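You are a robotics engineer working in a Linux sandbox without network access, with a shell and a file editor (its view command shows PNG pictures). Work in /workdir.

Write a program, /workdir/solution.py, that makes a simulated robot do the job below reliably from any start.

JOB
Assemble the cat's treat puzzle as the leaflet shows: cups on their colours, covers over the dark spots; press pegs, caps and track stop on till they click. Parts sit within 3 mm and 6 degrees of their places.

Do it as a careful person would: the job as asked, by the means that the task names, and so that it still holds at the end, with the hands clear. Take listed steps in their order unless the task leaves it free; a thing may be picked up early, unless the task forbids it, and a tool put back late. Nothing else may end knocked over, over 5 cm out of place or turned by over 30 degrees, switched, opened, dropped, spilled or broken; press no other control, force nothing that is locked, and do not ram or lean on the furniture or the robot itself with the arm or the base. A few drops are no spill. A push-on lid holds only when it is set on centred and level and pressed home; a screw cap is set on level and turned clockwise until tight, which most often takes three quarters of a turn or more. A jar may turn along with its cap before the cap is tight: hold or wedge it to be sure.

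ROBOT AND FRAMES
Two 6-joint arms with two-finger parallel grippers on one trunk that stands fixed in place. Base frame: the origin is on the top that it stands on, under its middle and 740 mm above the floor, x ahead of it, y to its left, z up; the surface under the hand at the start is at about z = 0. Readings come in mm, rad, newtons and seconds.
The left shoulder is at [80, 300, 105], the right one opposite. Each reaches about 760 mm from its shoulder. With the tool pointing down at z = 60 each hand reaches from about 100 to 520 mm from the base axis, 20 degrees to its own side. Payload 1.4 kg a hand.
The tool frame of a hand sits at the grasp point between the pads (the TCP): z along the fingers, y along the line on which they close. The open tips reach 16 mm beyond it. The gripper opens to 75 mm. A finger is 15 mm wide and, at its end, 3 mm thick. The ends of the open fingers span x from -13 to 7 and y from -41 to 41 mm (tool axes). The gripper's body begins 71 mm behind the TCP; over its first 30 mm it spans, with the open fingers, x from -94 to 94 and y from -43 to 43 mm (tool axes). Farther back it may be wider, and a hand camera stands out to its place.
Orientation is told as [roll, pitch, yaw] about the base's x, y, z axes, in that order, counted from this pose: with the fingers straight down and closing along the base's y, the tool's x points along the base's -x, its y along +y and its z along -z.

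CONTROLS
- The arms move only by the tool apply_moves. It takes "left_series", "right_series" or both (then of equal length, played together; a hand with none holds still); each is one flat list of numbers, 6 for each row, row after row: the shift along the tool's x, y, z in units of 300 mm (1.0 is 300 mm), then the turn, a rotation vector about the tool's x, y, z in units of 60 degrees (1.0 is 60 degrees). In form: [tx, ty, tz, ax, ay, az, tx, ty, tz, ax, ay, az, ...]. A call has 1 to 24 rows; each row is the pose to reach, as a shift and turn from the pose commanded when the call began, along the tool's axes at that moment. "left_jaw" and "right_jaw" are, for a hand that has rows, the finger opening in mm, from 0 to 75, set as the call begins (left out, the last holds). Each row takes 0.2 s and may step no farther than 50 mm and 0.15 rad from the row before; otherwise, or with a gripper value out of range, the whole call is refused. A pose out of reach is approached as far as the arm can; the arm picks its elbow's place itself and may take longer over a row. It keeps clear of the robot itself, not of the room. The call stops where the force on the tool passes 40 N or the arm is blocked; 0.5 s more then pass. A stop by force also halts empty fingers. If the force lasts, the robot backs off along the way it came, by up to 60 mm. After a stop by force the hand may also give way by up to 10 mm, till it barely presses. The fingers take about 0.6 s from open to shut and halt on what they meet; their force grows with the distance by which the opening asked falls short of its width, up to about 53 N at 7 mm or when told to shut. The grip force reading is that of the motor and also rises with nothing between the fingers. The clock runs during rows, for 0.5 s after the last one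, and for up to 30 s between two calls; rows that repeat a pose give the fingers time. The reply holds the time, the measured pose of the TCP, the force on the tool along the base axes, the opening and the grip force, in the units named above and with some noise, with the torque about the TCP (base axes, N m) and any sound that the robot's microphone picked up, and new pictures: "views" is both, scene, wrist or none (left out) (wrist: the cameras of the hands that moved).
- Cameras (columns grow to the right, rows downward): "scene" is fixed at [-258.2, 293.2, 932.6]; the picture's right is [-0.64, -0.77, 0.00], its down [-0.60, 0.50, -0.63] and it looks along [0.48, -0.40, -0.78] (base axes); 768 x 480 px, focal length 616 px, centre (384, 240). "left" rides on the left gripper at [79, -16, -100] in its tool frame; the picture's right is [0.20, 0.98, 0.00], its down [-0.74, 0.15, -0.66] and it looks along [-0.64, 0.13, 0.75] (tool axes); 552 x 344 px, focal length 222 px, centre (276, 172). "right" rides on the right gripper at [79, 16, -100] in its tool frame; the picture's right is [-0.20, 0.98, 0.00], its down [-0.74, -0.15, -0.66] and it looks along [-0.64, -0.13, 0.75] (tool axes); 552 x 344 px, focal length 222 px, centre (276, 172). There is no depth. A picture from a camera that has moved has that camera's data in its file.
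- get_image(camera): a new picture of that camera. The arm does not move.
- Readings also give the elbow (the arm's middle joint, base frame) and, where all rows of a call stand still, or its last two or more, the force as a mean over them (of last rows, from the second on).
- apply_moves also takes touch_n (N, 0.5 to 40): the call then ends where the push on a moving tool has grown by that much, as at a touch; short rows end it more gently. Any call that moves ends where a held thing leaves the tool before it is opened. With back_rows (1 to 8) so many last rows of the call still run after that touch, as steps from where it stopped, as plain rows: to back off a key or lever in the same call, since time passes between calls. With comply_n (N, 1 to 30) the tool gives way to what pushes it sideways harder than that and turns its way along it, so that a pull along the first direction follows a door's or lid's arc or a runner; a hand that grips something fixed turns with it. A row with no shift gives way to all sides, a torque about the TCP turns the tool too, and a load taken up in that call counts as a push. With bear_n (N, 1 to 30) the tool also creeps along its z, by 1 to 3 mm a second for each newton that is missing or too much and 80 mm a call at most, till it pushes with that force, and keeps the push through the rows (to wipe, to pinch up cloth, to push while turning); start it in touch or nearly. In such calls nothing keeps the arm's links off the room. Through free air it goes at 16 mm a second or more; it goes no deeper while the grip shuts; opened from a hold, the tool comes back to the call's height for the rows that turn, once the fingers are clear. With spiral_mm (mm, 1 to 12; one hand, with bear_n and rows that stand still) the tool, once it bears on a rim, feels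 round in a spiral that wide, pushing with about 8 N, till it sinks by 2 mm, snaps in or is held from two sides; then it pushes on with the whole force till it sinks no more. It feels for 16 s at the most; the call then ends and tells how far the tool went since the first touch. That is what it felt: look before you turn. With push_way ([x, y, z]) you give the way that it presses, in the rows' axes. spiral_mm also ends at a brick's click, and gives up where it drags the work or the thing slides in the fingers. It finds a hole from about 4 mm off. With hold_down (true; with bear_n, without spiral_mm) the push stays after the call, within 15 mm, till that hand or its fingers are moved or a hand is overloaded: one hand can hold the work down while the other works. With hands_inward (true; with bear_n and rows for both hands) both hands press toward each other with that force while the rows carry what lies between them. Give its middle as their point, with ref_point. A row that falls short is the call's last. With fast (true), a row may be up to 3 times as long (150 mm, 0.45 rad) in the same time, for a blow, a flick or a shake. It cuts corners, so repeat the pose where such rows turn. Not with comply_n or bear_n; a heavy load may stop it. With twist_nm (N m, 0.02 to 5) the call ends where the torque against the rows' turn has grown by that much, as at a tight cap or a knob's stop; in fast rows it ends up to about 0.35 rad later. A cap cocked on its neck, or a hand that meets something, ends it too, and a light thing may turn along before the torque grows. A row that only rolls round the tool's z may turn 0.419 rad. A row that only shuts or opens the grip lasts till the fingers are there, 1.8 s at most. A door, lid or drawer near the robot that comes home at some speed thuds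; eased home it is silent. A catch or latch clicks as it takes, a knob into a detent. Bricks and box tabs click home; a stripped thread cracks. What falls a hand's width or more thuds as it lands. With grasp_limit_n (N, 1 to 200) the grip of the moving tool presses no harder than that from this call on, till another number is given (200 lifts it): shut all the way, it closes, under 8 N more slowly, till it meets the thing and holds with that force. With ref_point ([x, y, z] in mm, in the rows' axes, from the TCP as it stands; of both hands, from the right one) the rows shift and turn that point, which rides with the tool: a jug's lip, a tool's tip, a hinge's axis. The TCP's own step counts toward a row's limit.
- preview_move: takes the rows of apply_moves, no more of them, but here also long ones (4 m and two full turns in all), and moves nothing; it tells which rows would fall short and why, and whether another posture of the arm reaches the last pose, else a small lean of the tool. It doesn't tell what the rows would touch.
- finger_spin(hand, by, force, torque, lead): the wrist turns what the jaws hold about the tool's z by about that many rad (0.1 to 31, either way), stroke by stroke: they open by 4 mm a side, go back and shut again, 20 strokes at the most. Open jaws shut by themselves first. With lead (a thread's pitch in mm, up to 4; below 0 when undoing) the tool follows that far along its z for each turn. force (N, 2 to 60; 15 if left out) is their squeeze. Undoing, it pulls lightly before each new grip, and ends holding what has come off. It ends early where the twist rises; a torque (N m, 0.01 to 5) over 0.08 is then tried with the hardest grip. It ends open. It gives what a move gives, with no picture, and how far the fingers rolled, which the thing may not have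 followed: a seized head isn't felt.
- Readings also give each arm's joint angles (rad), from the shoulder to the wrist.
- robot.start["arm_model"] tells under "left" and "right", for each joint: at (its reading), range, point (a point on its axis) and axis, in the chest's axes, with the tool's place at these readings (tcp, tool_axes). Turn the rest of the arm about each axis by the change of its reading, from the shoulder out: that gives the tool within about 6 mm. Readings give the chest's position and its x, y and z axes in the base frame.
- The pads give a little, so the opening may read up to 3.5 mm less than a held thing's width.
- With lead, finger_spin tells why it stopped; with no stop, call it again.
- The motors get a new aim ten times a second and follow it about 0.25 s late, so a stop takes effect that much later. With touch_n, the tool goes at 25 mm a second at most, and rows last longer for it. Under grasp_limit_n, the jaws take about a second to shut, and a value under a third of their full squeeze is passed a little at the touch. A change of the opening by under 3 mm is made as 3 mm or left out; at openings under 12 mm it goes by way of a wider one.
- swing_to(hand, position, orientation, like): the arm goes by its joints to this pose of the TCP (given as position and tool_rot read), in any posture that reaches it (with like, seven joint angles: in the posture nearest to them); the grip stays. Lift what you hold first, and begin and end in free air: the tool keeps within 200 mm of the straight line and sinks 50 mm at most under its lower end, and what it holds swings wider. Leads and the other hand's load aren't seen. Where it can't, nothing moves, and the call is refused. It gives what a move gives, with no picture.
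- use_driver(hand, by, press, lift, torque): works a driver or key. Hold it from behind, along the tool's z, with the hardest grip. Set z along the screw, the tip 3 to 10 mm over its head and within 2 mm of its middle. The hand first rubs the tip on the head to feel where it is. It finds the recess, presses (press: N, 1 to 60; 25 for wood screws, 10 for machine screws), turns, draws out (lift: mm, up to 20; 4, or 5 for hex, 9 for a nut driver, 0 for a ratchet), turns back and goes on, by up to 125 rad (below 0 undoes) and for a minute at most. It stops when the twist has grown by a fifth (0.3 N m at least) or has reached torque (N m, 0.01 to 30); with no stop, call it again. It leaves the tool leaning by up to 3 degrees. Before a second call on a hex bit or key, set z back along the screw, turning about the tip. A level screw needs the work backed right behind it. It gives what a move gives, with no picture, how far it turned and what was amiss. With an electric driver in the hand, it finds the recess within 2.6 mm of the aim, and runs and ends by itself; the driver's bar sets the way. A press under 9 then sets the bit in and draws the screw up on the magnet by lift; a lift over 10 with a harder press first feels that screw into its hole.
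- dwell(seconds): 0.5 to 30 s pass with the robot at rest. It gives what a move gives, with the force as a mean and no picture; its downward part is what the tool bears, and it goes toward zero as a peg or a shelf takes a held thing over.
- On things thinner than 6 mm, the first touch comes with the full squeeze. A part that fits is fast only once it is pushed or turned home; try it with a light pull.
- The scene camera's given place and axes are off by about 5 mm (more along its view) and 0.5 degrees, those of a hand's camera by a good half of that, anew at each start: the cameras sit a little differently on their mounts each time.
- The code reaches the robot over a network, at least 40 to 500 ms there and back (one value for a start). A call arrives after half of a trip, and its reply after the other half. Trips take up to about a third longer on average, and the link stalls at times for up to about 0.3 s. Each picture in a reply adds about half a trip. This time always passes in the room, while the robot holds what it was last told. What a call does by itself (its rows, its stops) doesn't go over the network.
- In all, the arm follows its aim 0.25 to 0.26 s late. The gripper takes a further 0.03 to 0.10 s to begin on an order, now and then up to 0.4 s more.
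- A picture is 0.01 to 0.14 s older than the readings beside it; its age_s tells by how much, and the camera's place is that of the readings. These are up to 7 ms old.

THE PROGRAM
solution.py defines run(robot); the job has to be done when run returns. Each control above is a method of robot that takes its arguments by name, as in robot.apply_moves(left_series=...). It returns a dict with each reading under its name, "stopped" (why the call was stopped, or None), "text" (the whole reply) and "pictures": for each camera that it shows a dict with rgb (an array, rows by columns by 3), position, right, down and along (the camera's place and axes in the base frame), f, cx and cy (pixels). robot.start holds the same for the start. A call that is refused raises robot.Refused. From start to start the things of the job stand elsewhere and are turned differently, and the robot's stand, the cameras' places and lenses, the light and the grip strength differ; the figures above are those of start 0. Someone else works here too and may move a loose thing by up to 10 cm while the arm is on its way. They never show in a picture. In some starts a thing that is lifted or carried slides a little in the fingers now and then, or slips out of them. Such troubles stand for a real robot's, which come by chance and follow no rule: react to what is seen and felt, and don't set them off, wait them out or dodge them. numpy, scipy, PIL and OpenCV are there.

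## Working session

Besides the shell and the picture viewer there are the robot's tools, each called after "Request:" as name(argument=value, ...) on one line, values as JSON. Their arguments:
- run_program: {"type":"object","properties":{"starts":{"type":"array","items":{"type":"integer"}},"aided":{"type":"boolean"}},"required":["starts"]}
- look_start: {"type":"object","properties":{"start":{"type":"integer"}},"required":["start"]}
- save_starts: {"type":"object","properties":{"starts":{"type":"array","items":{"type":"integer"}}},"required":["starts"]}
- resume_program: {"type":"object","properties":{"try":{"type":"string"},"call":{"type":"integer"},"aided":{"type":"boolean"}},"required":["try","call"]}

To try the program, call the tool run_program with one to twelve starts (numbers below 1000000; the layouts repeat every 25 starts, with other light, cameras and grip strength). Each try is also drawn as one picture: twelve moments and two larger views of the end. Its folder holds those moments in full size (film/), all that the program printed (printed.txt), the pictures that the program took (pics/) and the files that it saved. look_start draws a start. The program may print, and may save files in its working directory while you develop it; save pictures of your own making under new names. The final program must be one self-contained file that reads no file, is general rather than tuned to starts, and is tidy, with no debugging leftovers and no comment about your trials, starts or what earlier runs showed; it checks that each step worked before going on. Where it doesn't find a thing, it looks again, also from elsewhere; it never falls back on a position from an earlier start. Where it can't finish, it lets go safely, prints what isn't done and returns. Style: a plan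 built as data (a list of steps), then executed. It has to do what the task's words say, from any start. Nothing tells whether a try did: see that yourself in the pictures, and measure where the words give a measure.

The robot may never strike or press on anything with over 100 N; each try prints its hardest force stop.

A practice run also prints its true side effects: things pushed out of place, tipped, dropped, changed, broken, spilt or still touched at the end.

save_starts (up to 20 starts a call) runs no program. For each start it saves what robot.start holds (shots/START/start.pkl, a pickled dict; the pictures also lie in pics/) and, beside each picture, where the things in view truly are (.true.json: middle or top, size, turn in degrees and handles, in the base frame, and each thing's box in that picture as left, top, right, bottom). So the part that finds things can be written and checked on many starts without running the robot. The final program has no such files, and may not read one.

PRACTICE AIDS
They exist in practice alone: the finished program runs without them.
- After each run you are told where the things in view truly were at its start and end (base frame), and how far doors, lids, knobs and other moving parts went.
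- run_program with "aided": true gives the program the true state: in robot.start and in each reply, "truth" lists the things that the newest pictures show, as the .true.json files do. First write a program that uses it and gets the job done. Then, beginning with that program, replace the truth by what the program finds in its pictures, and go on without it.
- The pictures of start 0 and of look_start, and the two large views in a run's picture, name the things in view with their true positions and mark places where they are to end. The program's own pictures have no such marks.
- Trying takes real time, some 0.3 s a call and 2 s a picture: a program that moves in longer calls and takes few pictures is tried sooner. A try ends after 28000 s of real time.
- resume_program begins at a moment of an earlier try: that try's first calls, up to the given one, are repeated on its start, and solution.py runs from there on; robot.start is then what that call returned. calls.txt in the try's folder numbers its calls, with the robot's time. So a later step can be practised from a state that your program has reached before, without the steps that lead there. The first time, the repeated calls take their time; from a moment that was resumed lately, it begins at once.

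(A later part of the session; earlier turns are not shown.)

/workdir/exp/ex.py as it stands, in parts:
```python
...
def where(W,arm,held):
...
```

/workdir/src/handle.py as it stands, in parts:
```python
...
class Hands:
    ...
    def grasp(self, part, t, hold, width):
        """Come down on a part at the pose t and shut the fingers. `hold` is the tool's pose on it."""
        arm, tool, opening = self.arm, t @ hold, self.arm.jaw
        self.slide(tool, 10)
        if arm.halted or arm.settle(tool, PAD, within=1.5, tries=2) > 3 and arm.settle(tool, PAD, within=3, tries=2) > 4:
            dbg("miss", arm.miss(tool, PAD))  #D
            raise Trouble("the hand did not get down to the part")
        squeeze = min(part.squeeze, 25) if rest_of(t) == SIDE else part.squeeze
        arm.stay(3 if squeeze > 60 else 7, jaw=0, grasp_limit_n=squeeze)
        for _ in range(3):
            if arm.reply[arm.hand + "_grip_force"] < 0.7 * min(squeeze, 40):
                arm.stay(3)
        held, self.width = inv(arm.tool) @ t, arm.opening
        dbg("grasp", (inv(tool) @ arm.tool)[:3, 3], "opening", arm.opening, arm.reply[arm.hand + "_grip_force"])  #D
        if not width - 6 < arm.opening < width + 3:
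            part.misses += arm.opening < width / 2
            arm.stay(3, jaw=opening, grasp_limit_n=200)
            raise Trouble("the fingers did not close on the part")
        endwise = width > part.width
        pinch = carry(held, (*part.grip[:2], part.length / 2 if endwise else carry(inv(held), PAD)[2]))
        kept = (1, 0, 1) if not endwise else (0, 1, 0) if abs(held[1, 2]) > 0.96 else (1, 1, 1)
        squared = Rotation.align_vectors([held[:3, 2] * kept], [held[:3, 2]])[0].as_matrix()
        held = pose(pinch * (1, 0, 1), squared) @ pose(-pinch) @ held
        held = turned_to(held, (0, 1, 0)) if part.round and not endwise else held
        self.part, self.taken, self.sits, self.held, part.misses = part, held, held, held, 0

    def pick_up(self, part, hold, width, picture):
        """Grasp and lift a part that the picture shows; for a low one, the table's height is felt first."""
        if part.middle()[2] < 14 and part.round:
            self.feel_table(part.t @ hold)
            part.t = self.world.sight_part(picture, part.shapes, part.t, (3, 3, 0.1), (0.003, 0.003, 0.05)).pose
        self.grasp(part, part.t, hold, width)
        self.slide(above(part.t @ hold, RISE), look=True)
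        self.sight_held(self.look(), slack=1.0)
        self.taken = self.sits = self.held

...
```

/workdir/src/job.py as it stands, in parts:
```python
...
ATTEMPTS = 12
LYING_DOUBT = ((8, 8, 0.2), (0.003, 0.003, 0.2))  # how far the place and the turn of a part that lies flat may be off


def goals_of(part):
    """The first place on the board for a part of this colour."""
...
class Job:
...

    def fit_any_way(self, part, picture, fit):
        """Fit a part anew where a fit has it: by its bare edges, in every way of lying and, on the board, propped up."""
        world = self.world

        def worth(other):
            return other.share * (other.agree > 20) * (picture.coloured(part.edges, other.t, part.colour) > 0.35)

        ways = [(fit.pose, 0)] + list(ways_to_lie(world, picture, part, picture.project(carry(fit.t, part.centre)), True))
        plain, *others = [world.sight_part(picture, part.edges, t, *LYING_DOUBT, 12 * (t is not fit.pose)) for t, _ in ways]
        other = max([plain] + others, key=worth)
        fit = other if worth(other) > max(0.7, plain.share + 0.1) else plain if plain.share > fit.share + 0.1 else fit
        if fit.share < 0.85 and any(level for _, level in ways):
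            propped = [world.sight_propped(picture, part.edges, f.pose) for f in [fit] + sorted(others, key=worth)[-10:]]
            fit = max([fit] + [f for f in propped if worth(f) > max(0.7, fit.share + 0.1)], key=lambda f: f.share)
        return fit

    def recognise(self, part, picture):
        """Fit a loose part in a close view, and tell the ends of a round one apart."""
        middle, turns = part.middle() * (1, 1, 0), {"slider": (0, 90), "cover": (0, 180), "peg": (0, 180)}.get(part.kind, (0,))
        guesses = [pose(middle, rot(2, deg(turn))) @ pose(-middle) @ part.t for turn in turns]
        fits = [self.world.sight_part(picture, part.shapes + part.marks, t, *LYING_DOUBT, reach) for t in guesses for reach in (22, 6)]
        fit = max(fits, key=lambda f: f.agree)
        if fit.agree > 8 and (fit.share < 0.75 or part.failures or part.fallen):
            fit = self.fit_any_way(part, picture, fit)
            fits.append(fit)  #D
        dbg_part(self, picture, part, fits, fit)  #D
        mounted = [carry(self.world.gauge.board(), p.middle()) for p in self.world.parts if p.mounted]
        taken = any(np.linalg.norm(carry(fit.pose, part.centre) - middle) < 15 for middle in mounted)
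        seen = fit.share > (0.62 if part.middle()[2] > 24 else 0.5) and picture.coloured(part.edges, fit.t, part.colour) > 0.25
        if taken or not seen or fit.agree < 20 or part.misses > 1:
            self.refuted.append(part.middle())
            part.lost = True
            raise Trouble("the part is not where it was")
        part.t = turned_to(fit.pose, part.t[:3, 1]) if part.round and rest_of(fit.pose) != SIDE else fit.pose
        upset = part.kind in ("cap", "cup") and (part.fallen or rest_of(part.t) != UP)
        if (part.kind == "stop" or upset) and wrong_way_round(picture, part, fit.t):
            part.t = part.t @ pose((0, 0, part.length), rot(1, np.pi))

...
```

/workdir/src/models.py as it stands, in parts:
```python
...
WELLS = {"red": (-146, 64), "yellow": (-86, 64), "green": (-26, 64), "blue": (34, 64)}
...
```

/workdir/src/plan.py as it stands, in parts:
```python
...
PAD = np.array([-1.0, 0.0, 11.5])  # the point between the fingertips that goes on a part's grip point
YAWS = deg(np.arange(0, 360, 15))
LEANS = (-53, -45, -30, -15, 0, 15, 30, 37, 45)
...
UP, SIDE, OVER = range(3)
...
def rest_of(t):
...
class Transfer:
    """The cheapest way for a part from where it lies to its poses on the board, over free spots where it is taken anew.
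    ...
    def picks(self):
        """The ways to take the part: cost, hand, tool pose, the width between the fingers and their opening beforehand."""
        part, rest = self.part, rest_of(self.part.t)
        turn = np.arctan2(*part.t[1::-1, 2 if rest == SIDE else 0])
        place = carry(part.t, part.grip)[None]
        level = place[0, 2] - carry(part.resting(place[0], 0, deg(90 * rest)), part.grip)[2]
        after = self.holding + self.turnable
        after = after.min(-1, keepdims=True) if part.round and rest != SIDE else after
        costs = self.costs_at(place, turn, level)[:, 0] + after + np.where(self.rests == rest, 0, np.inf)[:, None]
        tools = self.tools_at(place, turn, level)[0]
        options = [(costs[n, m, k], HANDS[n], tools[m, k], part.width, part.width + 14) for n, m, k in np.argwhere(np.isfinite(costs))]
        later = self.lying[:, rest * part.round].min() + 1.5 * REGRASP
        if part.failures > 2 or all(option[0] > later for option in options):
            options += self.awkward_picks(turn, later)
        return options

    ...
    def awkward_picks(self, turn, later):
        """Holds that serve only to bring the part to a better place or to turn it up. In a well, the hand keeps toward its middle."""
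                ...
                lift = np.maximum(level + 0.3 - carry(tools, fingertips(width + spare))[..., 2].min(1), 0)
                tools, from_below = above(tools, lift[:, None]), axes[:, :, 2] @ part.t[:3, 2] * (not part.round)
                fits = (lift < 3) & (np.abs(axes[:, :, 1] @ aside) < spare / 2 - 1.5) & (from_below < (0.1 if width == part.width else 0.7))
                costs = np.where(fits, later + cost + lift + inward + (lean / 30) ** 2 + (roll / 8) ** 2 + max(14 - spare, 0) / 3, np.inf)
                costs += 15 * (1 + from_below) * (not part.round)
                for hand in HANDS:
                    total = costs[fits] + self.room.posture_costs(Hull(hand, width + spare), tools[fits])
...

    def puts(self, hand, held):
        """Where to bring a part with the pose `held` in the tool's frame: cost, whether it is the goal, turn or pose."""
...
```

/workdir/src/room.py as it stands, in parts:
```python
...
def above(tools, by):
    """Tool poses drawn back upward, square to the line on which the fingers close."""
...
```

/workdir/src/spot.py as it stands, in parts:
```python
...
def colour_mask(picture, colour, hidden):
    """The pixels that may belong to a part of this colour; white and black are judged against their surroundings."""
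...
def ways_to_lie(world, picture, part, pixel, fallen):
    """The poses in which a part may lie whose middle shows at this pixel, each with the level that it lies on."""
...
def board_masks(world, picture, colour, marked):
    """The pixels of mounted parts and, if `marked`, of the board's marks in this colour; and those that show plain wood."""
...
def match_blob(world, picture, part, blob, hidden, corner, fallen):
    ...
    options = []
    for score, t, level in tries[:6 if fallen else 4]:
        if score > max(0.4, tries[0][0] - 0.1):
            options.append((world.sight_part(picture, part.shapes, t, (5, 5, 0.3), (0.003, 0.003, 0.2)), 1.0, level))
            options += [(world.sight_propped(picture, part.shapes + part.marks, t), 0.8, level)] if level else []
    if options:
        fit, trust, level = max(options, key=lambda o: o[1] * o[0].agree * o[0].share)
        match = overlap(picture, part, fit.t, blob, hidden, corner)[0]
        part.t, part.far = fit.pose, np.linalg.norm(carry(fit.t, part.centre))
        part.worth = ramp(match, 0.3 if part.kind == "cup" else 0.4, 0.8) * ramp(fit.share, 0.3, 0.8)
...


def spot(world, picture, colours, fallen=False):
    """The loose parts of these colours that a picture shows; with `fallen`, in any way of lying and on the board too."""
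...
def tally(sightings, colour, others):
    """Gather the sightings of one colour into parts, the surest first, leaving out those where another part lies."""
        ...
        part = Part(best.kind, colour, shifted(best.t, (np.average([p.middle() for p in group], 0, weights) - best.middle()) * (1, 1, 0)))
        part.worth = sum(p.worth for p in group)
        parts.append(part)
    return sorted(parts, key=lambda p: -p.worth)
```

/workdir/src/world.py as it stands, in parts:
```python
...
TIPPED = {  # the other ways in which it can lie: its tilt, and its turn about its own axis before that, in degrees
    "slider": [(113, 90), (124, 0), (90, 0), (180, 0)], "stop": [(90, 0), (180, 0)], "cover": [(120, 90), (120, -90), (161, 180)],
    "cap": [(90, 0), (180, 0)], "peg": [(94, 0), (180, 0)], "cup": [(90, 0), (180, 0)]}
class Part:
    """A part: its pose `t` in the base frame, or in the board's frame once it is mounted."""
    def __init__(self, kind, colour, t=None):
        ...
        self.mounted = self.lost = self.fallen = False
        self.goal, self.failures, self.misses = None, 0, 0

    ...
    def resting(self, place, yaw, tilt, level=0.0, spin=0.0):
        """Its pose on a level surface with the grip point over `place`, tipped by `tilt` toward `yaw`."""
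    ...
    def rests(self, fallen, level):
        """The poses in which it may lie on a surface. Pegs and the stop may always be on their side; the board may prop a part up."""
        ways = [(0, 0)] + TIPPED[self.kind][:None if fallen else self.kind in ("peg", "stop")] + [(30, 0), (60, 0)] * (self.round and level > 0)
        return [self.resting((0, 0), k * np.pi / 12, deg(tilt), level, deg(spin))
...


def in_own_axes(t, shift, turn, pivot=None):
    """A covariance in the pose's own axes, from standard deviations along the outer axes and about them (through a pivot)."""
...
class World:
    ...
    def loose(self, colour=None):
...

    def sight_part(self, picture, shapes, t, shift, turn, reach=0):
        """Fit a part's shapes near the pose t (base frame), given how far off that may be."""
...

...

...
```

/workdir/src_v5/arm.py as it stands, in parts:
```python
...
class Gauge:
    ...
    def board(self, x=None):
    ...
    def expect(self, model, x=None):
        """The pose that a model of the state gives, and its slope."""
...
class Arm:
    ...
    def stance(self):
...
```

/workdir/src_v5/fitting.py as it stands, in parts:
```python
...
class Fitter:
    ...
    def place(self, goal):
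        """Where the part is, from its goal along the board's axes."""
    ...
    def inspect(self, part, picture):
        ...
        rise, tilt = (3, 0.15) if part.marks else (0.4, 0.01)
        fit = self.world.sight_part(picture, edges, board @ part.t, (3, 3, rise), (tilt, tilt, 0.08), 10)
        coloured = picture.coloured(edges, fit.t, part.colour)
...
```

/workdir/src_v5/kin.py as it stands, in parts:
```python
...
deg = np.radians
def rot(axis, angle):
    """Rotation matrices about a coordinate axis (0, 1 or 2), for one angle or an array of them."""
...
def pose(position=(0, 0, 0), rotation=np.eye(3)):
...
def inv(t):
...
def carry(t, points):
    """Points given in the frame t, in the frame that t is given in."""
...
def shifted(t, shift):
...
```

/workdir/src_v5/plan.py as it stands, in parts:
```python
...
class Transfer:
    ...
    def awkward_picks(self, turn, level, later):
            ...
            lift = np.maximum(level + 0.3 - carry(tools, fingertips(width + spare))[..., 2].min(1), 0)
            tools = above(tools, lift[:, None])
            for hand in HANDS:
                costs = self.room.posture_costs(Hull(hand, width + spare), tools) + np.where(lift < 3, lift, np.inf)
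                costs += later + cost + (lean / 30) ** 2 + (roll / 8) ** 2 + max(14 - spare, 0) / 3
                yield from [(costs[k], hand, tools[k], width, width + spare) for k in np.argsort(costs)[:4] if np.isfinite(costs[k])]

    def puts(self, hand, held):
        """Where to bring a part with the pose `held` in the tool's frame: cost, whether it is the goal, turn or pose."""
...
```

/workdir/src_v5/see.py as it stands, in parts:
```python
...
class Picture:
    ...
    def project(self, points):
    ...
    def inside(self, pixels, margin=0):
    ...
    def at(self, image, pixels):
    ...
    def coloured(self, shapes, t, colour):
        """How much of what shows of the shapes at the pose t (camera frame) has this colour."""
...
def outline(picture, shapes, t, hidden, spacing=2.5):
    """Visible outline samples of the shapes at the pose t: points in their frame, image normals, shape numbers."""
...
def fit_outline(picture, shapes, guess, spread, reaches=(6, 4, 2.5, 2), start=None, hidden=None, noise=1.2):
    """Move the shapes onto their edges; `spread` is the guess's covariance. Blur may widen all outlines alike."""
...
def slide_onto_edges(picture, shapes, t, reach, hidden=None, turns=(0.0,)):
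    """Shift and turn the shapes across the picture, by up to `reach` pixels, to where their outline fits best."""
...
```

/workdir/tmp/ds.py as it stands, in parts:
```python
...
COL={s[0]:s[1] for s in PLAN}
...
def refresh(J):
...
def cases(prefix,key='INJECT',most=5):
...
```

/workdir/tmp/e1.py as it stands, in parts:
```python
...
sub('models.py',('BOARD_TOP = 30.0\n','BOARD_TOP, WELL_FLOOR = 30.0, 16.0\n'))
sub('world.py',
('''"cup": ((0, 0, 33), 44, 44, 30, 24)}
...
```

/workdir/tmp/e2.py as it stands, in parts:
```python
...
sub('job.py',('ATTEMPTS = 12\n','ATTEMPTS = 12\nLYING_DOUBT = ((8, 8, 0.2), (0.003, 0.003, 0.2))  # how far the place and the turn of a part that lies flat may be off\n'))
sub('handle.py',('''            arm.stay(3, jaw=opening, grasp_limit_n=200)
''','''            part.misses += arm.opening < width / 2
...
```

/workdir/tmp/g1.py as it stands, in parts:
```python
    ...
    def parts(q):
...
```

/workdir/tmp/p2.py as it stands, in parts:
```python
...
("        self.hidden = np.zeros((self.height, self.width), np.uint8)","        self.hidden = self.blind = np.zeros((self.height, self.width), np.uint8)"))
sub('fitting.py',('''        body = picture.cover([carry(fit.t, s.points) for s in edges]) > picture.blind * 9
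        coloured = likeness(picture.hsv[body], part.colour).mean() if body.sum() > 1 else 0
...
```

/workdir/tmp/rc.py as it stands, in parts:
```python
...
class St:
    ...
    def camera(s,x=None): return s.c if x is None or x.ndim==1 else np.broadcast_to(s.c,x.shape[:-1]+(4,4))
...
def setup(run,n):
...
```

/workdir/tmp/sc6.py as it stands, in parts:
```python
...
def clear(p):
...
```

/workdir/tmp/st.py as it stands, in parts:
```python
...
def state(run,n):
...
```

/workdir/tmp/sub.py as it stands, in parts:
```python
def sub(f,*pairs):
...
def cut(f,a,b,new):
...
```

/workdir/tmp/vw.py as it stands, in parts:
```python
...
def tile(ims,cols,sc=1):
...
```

View /workdir/tmp/a.png

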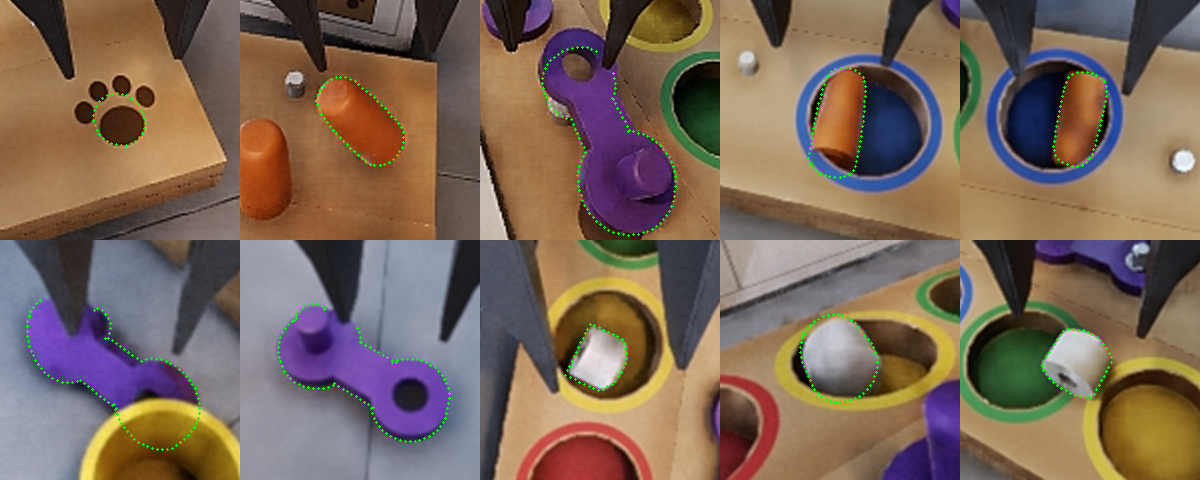

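```bash
cd /workdir/tmp; cat > e3.py <<'E'
from sub import *
sub('world.py',('''Pegs and the stop may always be on their side; the board may prop a part up."""''','''Pegs and the stop may always be on their side."""'''),
(''' + [(30, 0), (60, 0)] * (self.round and level > 0)''',''),
('self.goal, self.failures, self.misses = None, 0, 0','self.goal, self.failures, self.misses, self.views = None, 0, 0, []'))
cut('world.py','    def sight_part(self',None,'''    def sight_part(self, picture, shapes, t, doubt, reach=0):
        """Fit a part's shapes near the pose t (base frame); `doubt` is that pose's covariance."""
        def model(x):
            return inv(picture.stance.camera(x)) @ t

        guess, slope = self.gauge.expect(model)
        spread = slope @ self.gauge.cov @ slope.T + doubt
        start = slide_onto_edges(picture, shapes, guess, reach, picture.blind) if reach else guess
        fit = fit_outline(picture, shapes, guess, spread, (5, 3, 2, 2), start, picture.blind)
        fit.pose = picture.stance.camera() @ fit.t
        return fit

    def sight_lying(self, picture, shapes, t, shift, reach=0):
        """Fit a part that lies flat, about `shift` from the pose t."""
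        return self.sight_part(picture, shapes, t, in_own_axes(t, (shift, shift, 0.25), (0.003, 0.003, 0.2)), reach)

    def sight_propped(self, picture, part, shapes, t):
        """Fits of a part that may be raised or tilted from the pose t."""
        middle = carry(t, part.centre)
        for turn in (np.eye(3), *rot(0, (-0.4, 0.4)), *rot(1, (-0.4, 0.4))):
            start = pose(middle, turn) @ pose(-middle) @ t
            yield self.sight_part(picture, shapes, start, in_own_axes(start, 6, 0.2, middle), 6)

    def bear_out(self, part, fit, pictures):
        """Refine a fit in several pictures in turn; its share is then the mean over them."""
        doubt, shares = fit.cov, []
        for picture in pictures * 2:
            fit = self.sight_part(picture, part.edges, fit.pose, doubt * 4, 3)
            doubt = fit.cov if len(shares) >= len(pictures) - 1 else doubt
            shares.append(fit.share * (picture.coloured(part.edges, fit.t, part.colour) > 0.25))
        fit.share = np.mean(shares[len(pictures):])
        return fit
''')
sub('spot.py',('''    for score, t, level in tries[:6 if fallen else 4]:
        if score > max(0.4, tries[0][0] - 0.1):
            options.append((world.sight_part(picture, part.shapes, t, (5, 5, 0.3), (0.003, 0.003, 0.2)), 1.0, level))
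            options += [(world.sight_propped(picture, part.shapes + part.marks, t), 0.8, level)] if level else []
''','''    for score, t, level in tries[:4]:
        if score > max(0.4, tries[0][0] - 0.1):
            options.append((world.sight_lying(picture, part.shapes, t, 5), 1.0, level))
            options += [(fit, 0.75, level) for fit in world.sight_propped(picture, part, part.shapes + part.marks, t)] if level else []
'''),('part.t, part.far = fit.pose, np.linalg.norm(carry(fit.t, part.centre))','part.t, part.far, part.views = fit.pose, np.linalg.norm(carry(fit.t, part.centre)), [picture] * fallen'),
('''        part.worth = sum(p.worth for p in group)
''','''        part.worth, part.views = sum(p.worth for p in group), [view for p in group[:2] if p.worth > 0.2 for view in p.views]
'''))
sub('handle.py',('''part.t = self.world.sight_part(picture, part.shapes, part.t, (3, 3, 0.1), (0.003, 0.003, 0.05)).pose''',
'''part.t = self.world.sight_part(picture, part.shapes, part.t, in_own_axes(part.t, (3, 3, 0.1), (0.003, 0.003, 0.05))).pose'''),
('''        arm, tool, opening = self.arm, t @ hold, self.arm.jaw
''','''        arm, tool, opening = self.arm, t @ hold, self.arm.jaw
        part.views.clear()
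'''))
sub('fitting.py',('''fit = self.world.sight_part(picture, edges, board @ part.t, (3, 3, rise), (tilt, tilt, 0.08), 10)''',
'''fit = self.world.sight_part(picture, edges, board @ part.t, in_own_axes(board @ part.t, (3, 3, rise), (tilt, tilt, 0.08)), 10)'''))
sub('job.py',('LYING_DOUBT = ((8, 8, 0.2), (0.003, 0.003, 0.2))  # how far the place and the turn of a part that lies flat may be off\n',''),
('self.world.sight_part(picture, part.shapes + part.marks, t, *LYING_DOUBT, reach)','self.world.sight_lying(picture, part.shapes + part.marks, t, 8, reach)'))
cut('job.py','    def fit_any_way(self','    def recognise(','''    def fit_any_way(self, part, picture, fit):
        """Fit a part anew where a fit has it: by its bare edges, in every way of lying and, on the board, propped up and in more views."""
        world = self.world

        def worth(other):
            return other.share * (other.agree > 20) * (picture.coloured(part.edges, other.t, part.colour) > 0.25)

        ways = list(ways_to_lie(world, picture, part, picture.project(carry(fit.t, part.centre)), True))
        plain = world.sight_lying(picture, part.edges, fit.pose, 8)
        others = sorted([plain] + [world.sight_lying(picture, part.edges, t, 8, 12) for t, _ in ways], key=worth, reverse=True)
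        if not any(level for _, level in ways):
            return others[0] if worth(others[0]) > max(0.7, plain.share + 0.1) else plain if plain.share > fit.share + 0.1 else fit
        part.views = part.views[-2:] + [picture]
        propped = [other for start in [plain] + others[:6] for other in world.sight_propped(picture, part, part.edges, start.pose)]
        flat, tilted = [max((world.bear_out(part, other, part.views) for other in fits), key=lambda f: f.share)
                        for fits in ([plain] + others[:16], sorted(propped, key=worth)[-12:])]
        dbg("any way", len(part.views), "%.2f %.2f" % (flat.share, tilted.share))  #D
        return tilted if tilted.share > flat.share + 0.07 else flat

''')
E
python e3.py
cat > rc2.py <<'E'
"search pictures -> spot -> candidate; then recognise with the later picture(s) of the same episode"
from rc import *
CLOSE={('48',542):[549,552],('51',280):[285,287],('47',522):[527,538],('46',196):[202],('45',324):[329,330],('47',343):[349],('51',727):[732]}
ims=[]
def draw(p,P):
    eye=inv(p.stance.camera()); c=carry(eye,P.middle()); px=p.project(c); h=40*p.f/c[2]; z=80/h; m=160
    im=cv2.warpAffine(p.rgb,np.array([[1/z,0,px[0]-h],[0,1/z,px[1]-h]]),(m,m),flags=cv2.WARP_INVERSE_MAP|cv2.INTER_CUBIC)
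    for q in p.project(carry(eye@P.t,outline(p,P.edges,eye@P.t,p.blind)[0])): cv2.circle(im,tuple(np.round((q-px+h)*z).astype(int).tolist()),0,(0,1,0),-1)
    ims.append(im[::-1,::-1].copy())
import job
job.dbg=lambda *a: print('   ',*a,end='')
for run,n,name,J,P,t in cases('030'):
    k=(run[-2:],n); col=COL[name]
    if k in CLOSE or k in (('46',250),('46',775),('49',705),('48',233),('51',462),('51',428),('47',50),('51',72),('47',855)):
        if len(sys.argv)>1 and '%s:%d'%k not in sys.argv: continue
        close=[setup(run,m)[1] for m in CLOSE.get(k,[])]
        if not close:
            c=np.array(t['centre']); far=[np.linalg.norm(p.stance.camera()[:3,3]-c)+1e3*(not p.inside(p.project(carry(inv(p.stance.camera()),c)),20) or p.at(p.blind,p.project(carry(inv(p.stance.camera()),c)))) for p in P]
            close=[P[int(np.argmin(far))]]; P=[p for p in P if p is not close[0]] or P
        F=tally([p for pic in P for p in spot(J.world,pic,[col],True)],col,J.world.loose())
        print(k,name,'worths',[round(float(p.worth),2) for p in F[:3]],t and (t['centre'],t['tilt']))
        for part in F[:1+(k==('48',542))]:
          part.fallen=True; print('    found',part.middle(),'tilt %.0f'%np.degrees(np.arccos(part.t[2,2])))
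          for p in close[::-1] if k==('48',542) else close:
            if k==('48',542) and not p.inside(p.project(carry(inv(p.stance.camera()),part.middle()))): continue
            t0=time.time(); msg=''
            try: J.recognise(part,p)
            except Trouble as e: msg=str(e)
            print('  ',msg,part.middle(),'tilt %.0f'%np.degrees(np.arccos(part.t[2,2])),'%.0fs'%(time.time()-t0)); draw(p,part)
tile(ims,8)
E
time python rc2.py
```

```text
('45', 324) cap 2 worths [2.48, 0.45, 0.03] ([393.0, -206.0, 27.0], 96)
    found [ 392.96 -204.49   23.3 ] tilt 18
    any way 3 0.94 1.00    [ 391.43 -202.66   28.18] tilt 90 6s
    any way 3 0.89 0.94    [ 391.12 -204.02   27.41] tilt 90 6s
('46', 196) cover 2 worths [3.8, 0.0] ([322.0, 543.0, 11.0], 120)
    found [323.1  543.84  11.9 ] tilt 120
    [324.52 544.43  11.9 ] tilt 120 4s
('46', 250) cap 1 worths [0.01, 0.0, 0.0] ([322.0, 458.0, 49.0], 0)
    found [-42.42 334.52  11.03] tilt 90
   the part is not where it was [-42.42 334.52  11.03] tilt 90 0s
('46', 775) yellow cup worths [2.25] ([386.0, 394.0, 44.0], 23)
    found [385.19 392.3   47.41] tilt 22
    any way 3 0.81 0.83    [387.08 393.3   44.33] tilt 22 9s
('47', 50) slider 1 worths [0.44] ([402.0, -119.0, 52.0], 15)
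    found [ 410.85 -121.13   41.21] tilt 131
    any way 2 0.62 0.64   the part is not where it was [ 410.85 -121.13   41.21] tilt 131 13s
('47', 343) cap 2 worths [1.43, 0.0, 0.0] ([302.0, -18.0, 41.0], 86)
    found [298.65 -18.43  42.3 ] tilt 112
    any way 3 0.98 0.99    [302.15 -18.14  41.34] tilt 90 6s
('47', 522) peg 3 worths [1.36, 0.0] ([179.0, -135.0, 46.0], 9)
    found [278.01  73.62  24.69] tilt 94
    any way 3 0.84 0.87    [277.91  73.82  24.61] tilt 94 7s
    any way 3 0.87 0.90    [278.02  73.27  25.75] tilt 94 7s
('47', 855) yellow cup worths [0.75, 0.0] ([318.0, -28.0, 52.0], 0)
    found [318.99 -27.34  51.09] tilt 1
    any way 2 0.99 0.99    [318.05 -27.52  50.43] tilt 0 6s
('48', 233) cap 1 worths [1.16, 0.03, 0.03] ([384.0, -136.0, 49.0], 0)
    found [ 387.64 -134.2    38.94] tilt 0
    any way 3 1.00 1.00    [ 383.51 -138.1    42.65] tilt 1 5s
('48', 542) peg 2 worths [3.38, 0.64, 0.0] None
    found [ 443.04 -437.63   48.52] tilt 27
    any way 3 0.90 1.00    [ 436.73 -436.63   54.65] tilt 30 7s
    any way 3 1.00 1.00    [ 436.61 -436.76   54.76] tilt 30 6s
    found [ 312.52 -433.74   48.49] tilt 0
    any way 2 0.69 0.66   the part is not where it was [ 312.52 -433.74   48.49] tilt 0 4s
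('49', 705) yellow cup worths [0.99] ([389.0, 84.0, 45.0], 66)
    found [384.21  82.23  53.11] tilt 72
    any way 3 0.55 0.83    [389.03  84.94  43.49] tilt 66 8s
('51', 72) slider 2 worths [1.0] ([240.0, -23.0, 51.0], 13)
    found [239.45 -20.51  46.  ] tilt 0
    any way 2 0.77 0.84    [237.66 -24.85  50.03] tilt 14 10s
('51', 280) cover 2 worths [3.36] ([335.0, 31.0, 54.0], 19)
    found [333.79  28.23  51.79] tilt 18
    any way 3 0.98 0.98    [334.53  28.4   54.11] tilt 19 12s
    any way 3 0.97 0.97    [334.28  28.08  54.7 ] tilt 19 14s
('51', 428) cap 2 worths [1.07, 0.1, 0.0] ([377.0, 75.0, 27.0], 96)
    found [379.94  69.87  38.95] tilt 180
    any way 3 0.94 0.93    [376.84  73.56  26.3 ] tilt 90 6s
('51', 462) peg 1 worths [0.44, 0.37, 0.3] ([366.0, -90.0, 38.0], 94)
    found [418.94 184.55   8.71] tilt 94
   the part is not where it was [418.94 184.55   8.71] tilt 94 0s
('51', 727) peg 6 worths [0.67] ([362.0, -91.0, 38.0], 94)
    found [ 289.71 -150.18   38.7 ] tilt 94
    any way 2 0.83 0.89    [ 289.21 -147.83   38.7 ] tilt 94 3s
real	3m37.625s
user	3m36.871s
sys	0m0.845s
```

```bash
cd /workdir/tmp; python - <<'E'
from sub import *
sub('world.py',('''        doubt, shares = fit.cov, []
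''','''        shares = []
'''),('fit.pose, doubt * 4, 3)','fit.pose, fit.cov * 4, 3)'),('''            doubt = fit.cov if len(shares) >= len(pictures) - 1 else doubt
''',''))
E
(python rc2.py 45:324 47:522 48:233 48:542 49:705 51:72 51:280 51:428 46:775 | grep -v found) & 
cat > t3.py <<'E'
from ds import *
for run,n,name,J,P,t in cases('030_start51'):
    if n==462:
        for p in P:
            px=p.project(carry(inv(p.stance.camera()),t['centre'])); alike,wood=board_masks(J.world,p,'orange',True); m=colour_mask(p,'orange',p.hidden)
            x,y=px.astype(int); 
            if p.inside(px,25) and not p.blind[y,x]:
                w=np.s_[y-22:y+22,x-22:x+22]; print('peg',p.hsv[y,x].round(2).tolist(),'wood',np.median(p.hsv[wood],0).round(2).tolist(),'mask',m[w].sum(),(m&~wood)[w].sum(), 'bleed',np.percentile(p.hsv[w][(m&~wood)[w]],[10,50,90],axis=0).round(2).tolist(),[(round(float(q.worth),2)) for q in spot(J.world,p,['orange'],True) if np.linalg.norm(q.middle()-t['centre'])<30])
E
python t3.py > t3.txt; wait; cat t3.txt
```

```text
('45', 324) cap 2 worths [2.48, 0.45, 0.03] ([393.0, -206.0, 27.0], 96)
    any way 3 1.00 1.00    [ 392.07 -202.87   28.18] tilt 95 6s
    any way 3 0.93 0.93    [ 391.32 -203.96   27.17] tilt 86 7s
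('46', 775) yellow cup worths [2.25] ([386.0, 394.0, 44.0], 23)
    any way 3 0.83 0.83    [387.14 393.12  43.94] tilt 22 9s
('47', 522) peg 3 worths [1.36, 0.0] ([179.0, -135.0, 46.0], 9)
    any way 3 0.87 0.86    [277.89  73.8   24.77] tilt 95 7s
    any way 3 0.89 0.87    [277.9   73.24  26.22] tilt 97 7s
('48', 233) cap 1 worths [1.16, 0.03, 0.03] ([384.0, -136.0, 49.0], 0)
    any way 3 1.00 1.00    [ 383.4  -137.64   47.86] tilt 2 6s
('48', 542) peg 2 worths [3.38, 0.64, 0.0] None
    any way 3 0.98 1.00    [ 436.93 -436.63   54.3 ] tilt 30 6s
    any way 3 1.00 0.99    [ 436.62 -436.77   54.76] tilt 30 6s
    any way 2 0.67 0.64   the part is not where it was [ 312.52 -433.74   48.49] tilt 0 4s
('49', 705) yellow cup worths [0.99] ([389.0, 84.0, 45.0], 66)
    any way 3 0.81 0.84    [389.01  84.99  43.44] tilt 67 9s
('51', 72) slider 2 worths [1.0] ([240.0, -23.0, 51.0], 13)
    any way 2 0.82 0.84    [238.47 -22.4   48.88] tilt 2 10s
('51', 280) cover 2 worths [3.36] ([335.0, 31.0, 54.0], 19)
    any way 3 0.97 0.97    [334.56  28.37  54.15] tilt 19 14s
    any way 3 0.98 0.98    [334.26  28.09  54.72] tilt 19 14s
('51', 428) cap 2 worths [1.07, 0.1, 0.0] ([377.0, 75.0, 27.0], 96)
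    any way 3 0.96 0.96    [377.74  73.16  25.2 ] tilt 82 7s
peg [23.719999313354492, 0.699999988079071, 0.75] wood [33.34000015258789, 0.4699999988079071, 0.75] mask 766 696 bleed [[17.69, 0.62, 0.55], [22.56, 0.69, 0.67], [25.99, 0.81, 0.8]] [0.74]
peg [28.280000686645508, 0.6800000071525574, 0.8500000238418579] wood [33.5099983215332, 0.49000000953674316, 0.7300000190734863] mask 961 605 bleed [[22.89, 0.64, 0.57], [26.79, 0.73, 0.64], [28.51, 0.82, 0.81]] [0.0]
peg [23.18000030517578, 0.800000011920929, 0.7900000214576721] wood [31.959999084472656, 0.44999998807907104, 0.7699999809265137] mask 783 250 bleed [[18.21, 0.66, 0.32], [22.44, 0.79, 0.62], [26.69, 0.84, 0.86]] [0.37]
```

```bash
cd /workdir/tmp; python - <<'E'
from sub import *
sub('plan.py',('''        level = place[0, 2] - carry(part.resting(place[0], 0, deg(90 * rest)), part.grip)[2]
''','''        level = max(place[0, 2] - carry(part.resting(place[0], 0, deg(90 * rest)), part.grip)[2], carry(part.t, part.points)[:, 2].min())
'''),
('''                tools, from_below = above(tools, lift[:, None]), axes[:, :, 2] @ part.t[:3, 2] * (not part.round)
                fits = (lift < 3) & (np.abs(axes[:, :, 1] @ aside) < spare / 2 - 1.5) & (from_below < (0.1 if width == part.width else 0.7))
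                costs = np.where(fits, later + cost + lift + inward + (lean / 30) ** 2 + (roll / 8) ** 2 + max(14 - spare, 0) / 3, np.inf)
                costs += 15 * (1 + from_below) * (not part.round)
''','''                tools = above(tools, lift[:, None])
                fits = (lift < 3) & (np.abs(axes[:, :, 1] @ aside) < spare / 2 - 1.5)
                costs = later + cost + inward + (lean / 30) ** 2 + (roll / 8) ** 2 + max(14 - spare, 0) / 3
                if not part.round:
                    costs += 15 * (1 + axes[:, :, 2] @ part.t[:3, 2])
                    fits &= (width > part.width) | (carry(inv(part.t) @ tools, FINGER_SIDE)[..., 2].min(1) > part.grip[2] - 10.5)
'''),
('''YAWS = deg(''','''FINGER_SIDE = np.array([(6, 0, 16), (-7, 0, 16), (-26, 0, -8), (5, 0, -8)])  # a finger's end as seen along the line of closing
YAWS = deg('''))
sub('job.py',('''        flat, tilted = [max((world.bear_out(part, other, part.views) for other in fits), key=lambda f: f.share)
                        for fits in ([plain] + others[:16], sorted(propped, key=worth)[-12:])]
        dbg("any way", len(part.views), "%.2f %.2f" % (flat.share, tilted.share))  #D
        return tilted if tilted.share > flat.share + 0.07 else flat
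''','''        groups = ((0, [plain]), (0.04, others[:16]), (0.08, sorted(propped, key=worth)[-12:]))
        options = [(world.bear_out(part, other, part.views), price) for price, fits in groups for other in fits]
        dbg("any way", len(part.views), "%.2f %.2f" % (options[0][0].share, max(o[0].share for o in options)))  #D
        return max(options, key=lambda o: o[0].share - o[1])[0]
'''),
('if part.round and rest_of(fit.pose) != SIDE else fit.pose','if part.round else fit.pose'))
E
cat > t4.py <<'E'
"picks and puts for tipped parts and parts in wells"
from rc import *
J=state('030_start45',int(sorted(glob.glob('/workdir/runs/030_start45/s/*'))[6][-8:-4])); refresh(J); W=J.world; B=W.gauge.board()
def show(P,tag):
    W.parts.append(P); t0=time.time(); T=Transfer(W,P,goals_of(P)); O=T.picks(); s='%s n=%d'%(tag,len(O))
    if O:
        c,h,tool,w,op=min(O,key=lambda o:o[0]); s+=' cost %.0f %s lean %s w %.0f/%.0f'%(c,h,np.degrees(np.arcsin(tool[2,:2])).round().tolist(),w,op)
        U=T.puts(h,inv(tool)@P.t)
        if U: c,fin,t=min(U,key=lambda o:o[0]); s+=' -> put %.0f %s tilt %.0f lean %.0f'%(c,fin,np.degrees(np.arccos(t[2,2])),np.degrees(np.arcsin((t@inv(P.t)@tool)[2,0])))
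    print(s,'%.0fs'%(time.time()-t0)); W.parts.pop()
rng=np.random.default_rng(int(sys.argv[1]))
if sys.argv[1]=='0':
  for kind,col in(('cover','purple'),('slider','teal')):
    for tilt,spin in TIPPED[kind]:
        for k in range(3):
            P=Part(kind,col); y=rng.uniform(0,6.28); P.t=P.resting((300,-600),y,deg(tilt),0,deg(spin)); show(P,f'{kind} {tilt} {spin} yaw {np.degrees(y):.0f}')
else:
  for kind,col,tilt,off in(('cap','white',90,8.5),('cap','white',0,11),('peg','orange',94,4.5),('peg','orange',0,13),('stop','black',90,0)):
    for k in range(4):
        P=Part(kind,col); y=rng.uniform(0,6.28); a=y+np.pi/2 if kind=='peg' else rng.uniform(0,6.28); t=P.resting((0,0),y,deg(tilt),16)
        P.t=shifted(t,(carry(B,(*WELLS['green'],0))+off*np.array([np.cos(a),np.sin(a),0])-carry(t,P.centre))*(1,1,0)); show(P,f'{kind} {tilt} rel {np.degrees(a-y)%180:.0f}')
E
python t4.py 0 > a.txt & python t4.py 1; wait; cat a.txt
```

```text
cap 90 rel 158 n=125 cost 64 right lean [-12.0, 0.0] w 22/31 -> put 37 False tilt 90 lean -12 9s
cap 90 rel 109 n=260 cost 66 right lean [4.0, -21.0] w 22/36 -> put 37 False tilt 90 lean 4 8s
cap 90 rel 40 n=76 cost 68 right lean [-12.0, 7.0] w 22/31 -> put 37 False tilt 90 lean -12 9s
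cap 90 rel 29 n=81 cost 65 right lean [12.0, 0.0] w 22/35 -> put 37 False tilt 90 lean 12 9s
cap 0 rel 172 n=4 cost 46 right lean [-12.0, 7.0] w 22/31 -> put 4 True tilt 0 lean -12 2s
cap 0 rel 103 n=4 cost 45 right lean [4.0, 0.0] w 22/31 -> put 1 True tilt 0 lean 4 2s
cap 0 rel 165 n=8 cost 44 right lean [-36.0, 0.0] w 22/31 -> put 15 False tilt 0 lean -36 1s
cap 0 rel 54 n=4 cost 48 right lean [12.0, 7.0] w 22/31 -> put 4 True tilt 0 lean 12 1s
peg 94 rel 90 n=129 cost 59 right lean [-4.0, 0.0] w 17/26 -> put 34 False tilt 90 lean -8 8s
peg 94 rel 90 n=136 cost 59 right lean [-4.0, 0.0] w 17/26 -> put 34 False tilt 90 lean 0 8s
peg 94 rel 90 n=113 cost 59 right lean [-4.0, 0.0] w 17/26 -> put 34 False tilt 90 lean -8 8s
peg 94 rel 90 n=124 cost 59 right lean [-4.0, 0.0] w 17/26 -> put 34 False tilt 90 lean -8 8s
peg 0 rel 90 n=5 cost 20 right lean [-45.0, 0.0] w 17/31 -> put 15 False tilt 0 lean -45 1s
peg 0 rel 90 n=6 cost 20 right lean [-45.0, 0.0] w 17/31 -> put 15 False tilt 0 lean -45 1s
peg 0 rel 90 n=7 cost 19 right lean [30.0, 0.0] w 17/31 -> put 15 False tilt 0 lean 30 1s
peg 0 rel 90 n=8 cost 18 right lean [30.0, 0.0] w 17/31 -> put 15 False tilt 0 lean 30 1s
stop 90 rel 95 n=119 cost 59 right lean [4.0, 0.0] w 20/34 -> put 37 False tilt 90 lean 4 8s
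stop 90 rel 85 n=107 cost 59 right lean [4.0, 0.0] w 20/34 -> put 37 False tilt 90 lean 4 8s
stop 90 rel 111 n=116 cost 59 right lean [4.0, 0.0] w 20/34 -> put 37 False tilt 90 lean 4 9s
stop 90 rel 36 n=121 cost 59 right lean [4.0, 0.0] w 20/34 -> put 37 False tilt 90 lean 4 8s
cover 120 90 yaw 229 n=8 cost 56 right lean [20.0, 0.0] w 14/28 -> put 99 False tilt 50 lean -50 1s
cover 120 90 yaw 97 n=0 1s
cover 120 90 yaw 15 n=6 cost 58 right lean [20.0, -7.0] w 14/28 -> put 99 False tilt 50 lean -50 1s
cover 120 -90 yaw 6 n=4 cost 58 right lean [20.0, -7.0] w 14/28 -> put 99 False tilt 50 lean -50 1s
cover 120 -90 yaw 293 n=0 1s
cover 120 -90 yaw 328 n=0 1s
cover 161 180 yaw 218 n=4 cost 63 right lean [-52.0, -4.0] w 34/46 -> put 109 False tilt 67 lean 42 1s
cover 161 180 yaw 262 n=4 cost 68 right lean [4.0, 0.0] w 34/46 -> put 137 False tilt 107 lean -50 1s
cover 161 180 yaw 196 n=4 cost 63 right lean [-44.0, 0.0] w 34/46 -> put 115 False tilt 75 lean 42 1s
slider 113 90 yaw 336 n=8 cost 59 right lean [12.0, -7.0] w 18/32 -> put 100 False tilt 51 lean -50 1s
slider 113 90 yaw 294 n=2 cost 65 right lean [12.0, 21.0] w 18/32 -> put 100 False tilt 50 lean -50 1s
slider 113 90 yaw 1 n=8 cost 57 right lean [12.0, -7.0] w 18/32 -> put 100 False tilt 51 lean -50 1s
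slider 124 0 yaw 309 n=0 1s
slider 124 0 yaw 12 n=2 cost 61 right lean [20.0, -13.0] w 18/32 -> put 101 False tilt 54 lean -50 1s
slider 124 0 yaw 263 n=4 cost 61 right lean [20.0, 13.0] w 18/32 -> put 101 False tilt 54 lean -50 1s
slider 90 0 yaw 63 n=8 cost 46 right lean [-36.0, 0.0] w 18/32 -> put 86 False tilt 12 lean 42 1s
slider 90 0 yaw 311 n=8 cost 54 right lean [4.0, 0.0] w 18/32 -> put 93 False tilt 36 lean -50 1s
slider 90 0 yaw 195 n=8 cost 45 right lean [-44.0, 0.0] w 18/32 -> put 85 False tilt 4 lean 42 1s
slider 180 0 yaw 108 n=4 cost 67 right lean [-44.0, 0.0] w 40/52 -> put 128 False tilt 94 lean 42 1s
slider 180 0 yaw 152 n=4 cost 66 right lean [-52.0, 0.0] w 40/52 -> put 122 False tilt 86 lean 42 1s
slider 180 0 yaw 10 n=4 cost 67 right lean [-44.0, 0.0] w 40/52 -> put 128 False tilt 94 lean 42 1s
```

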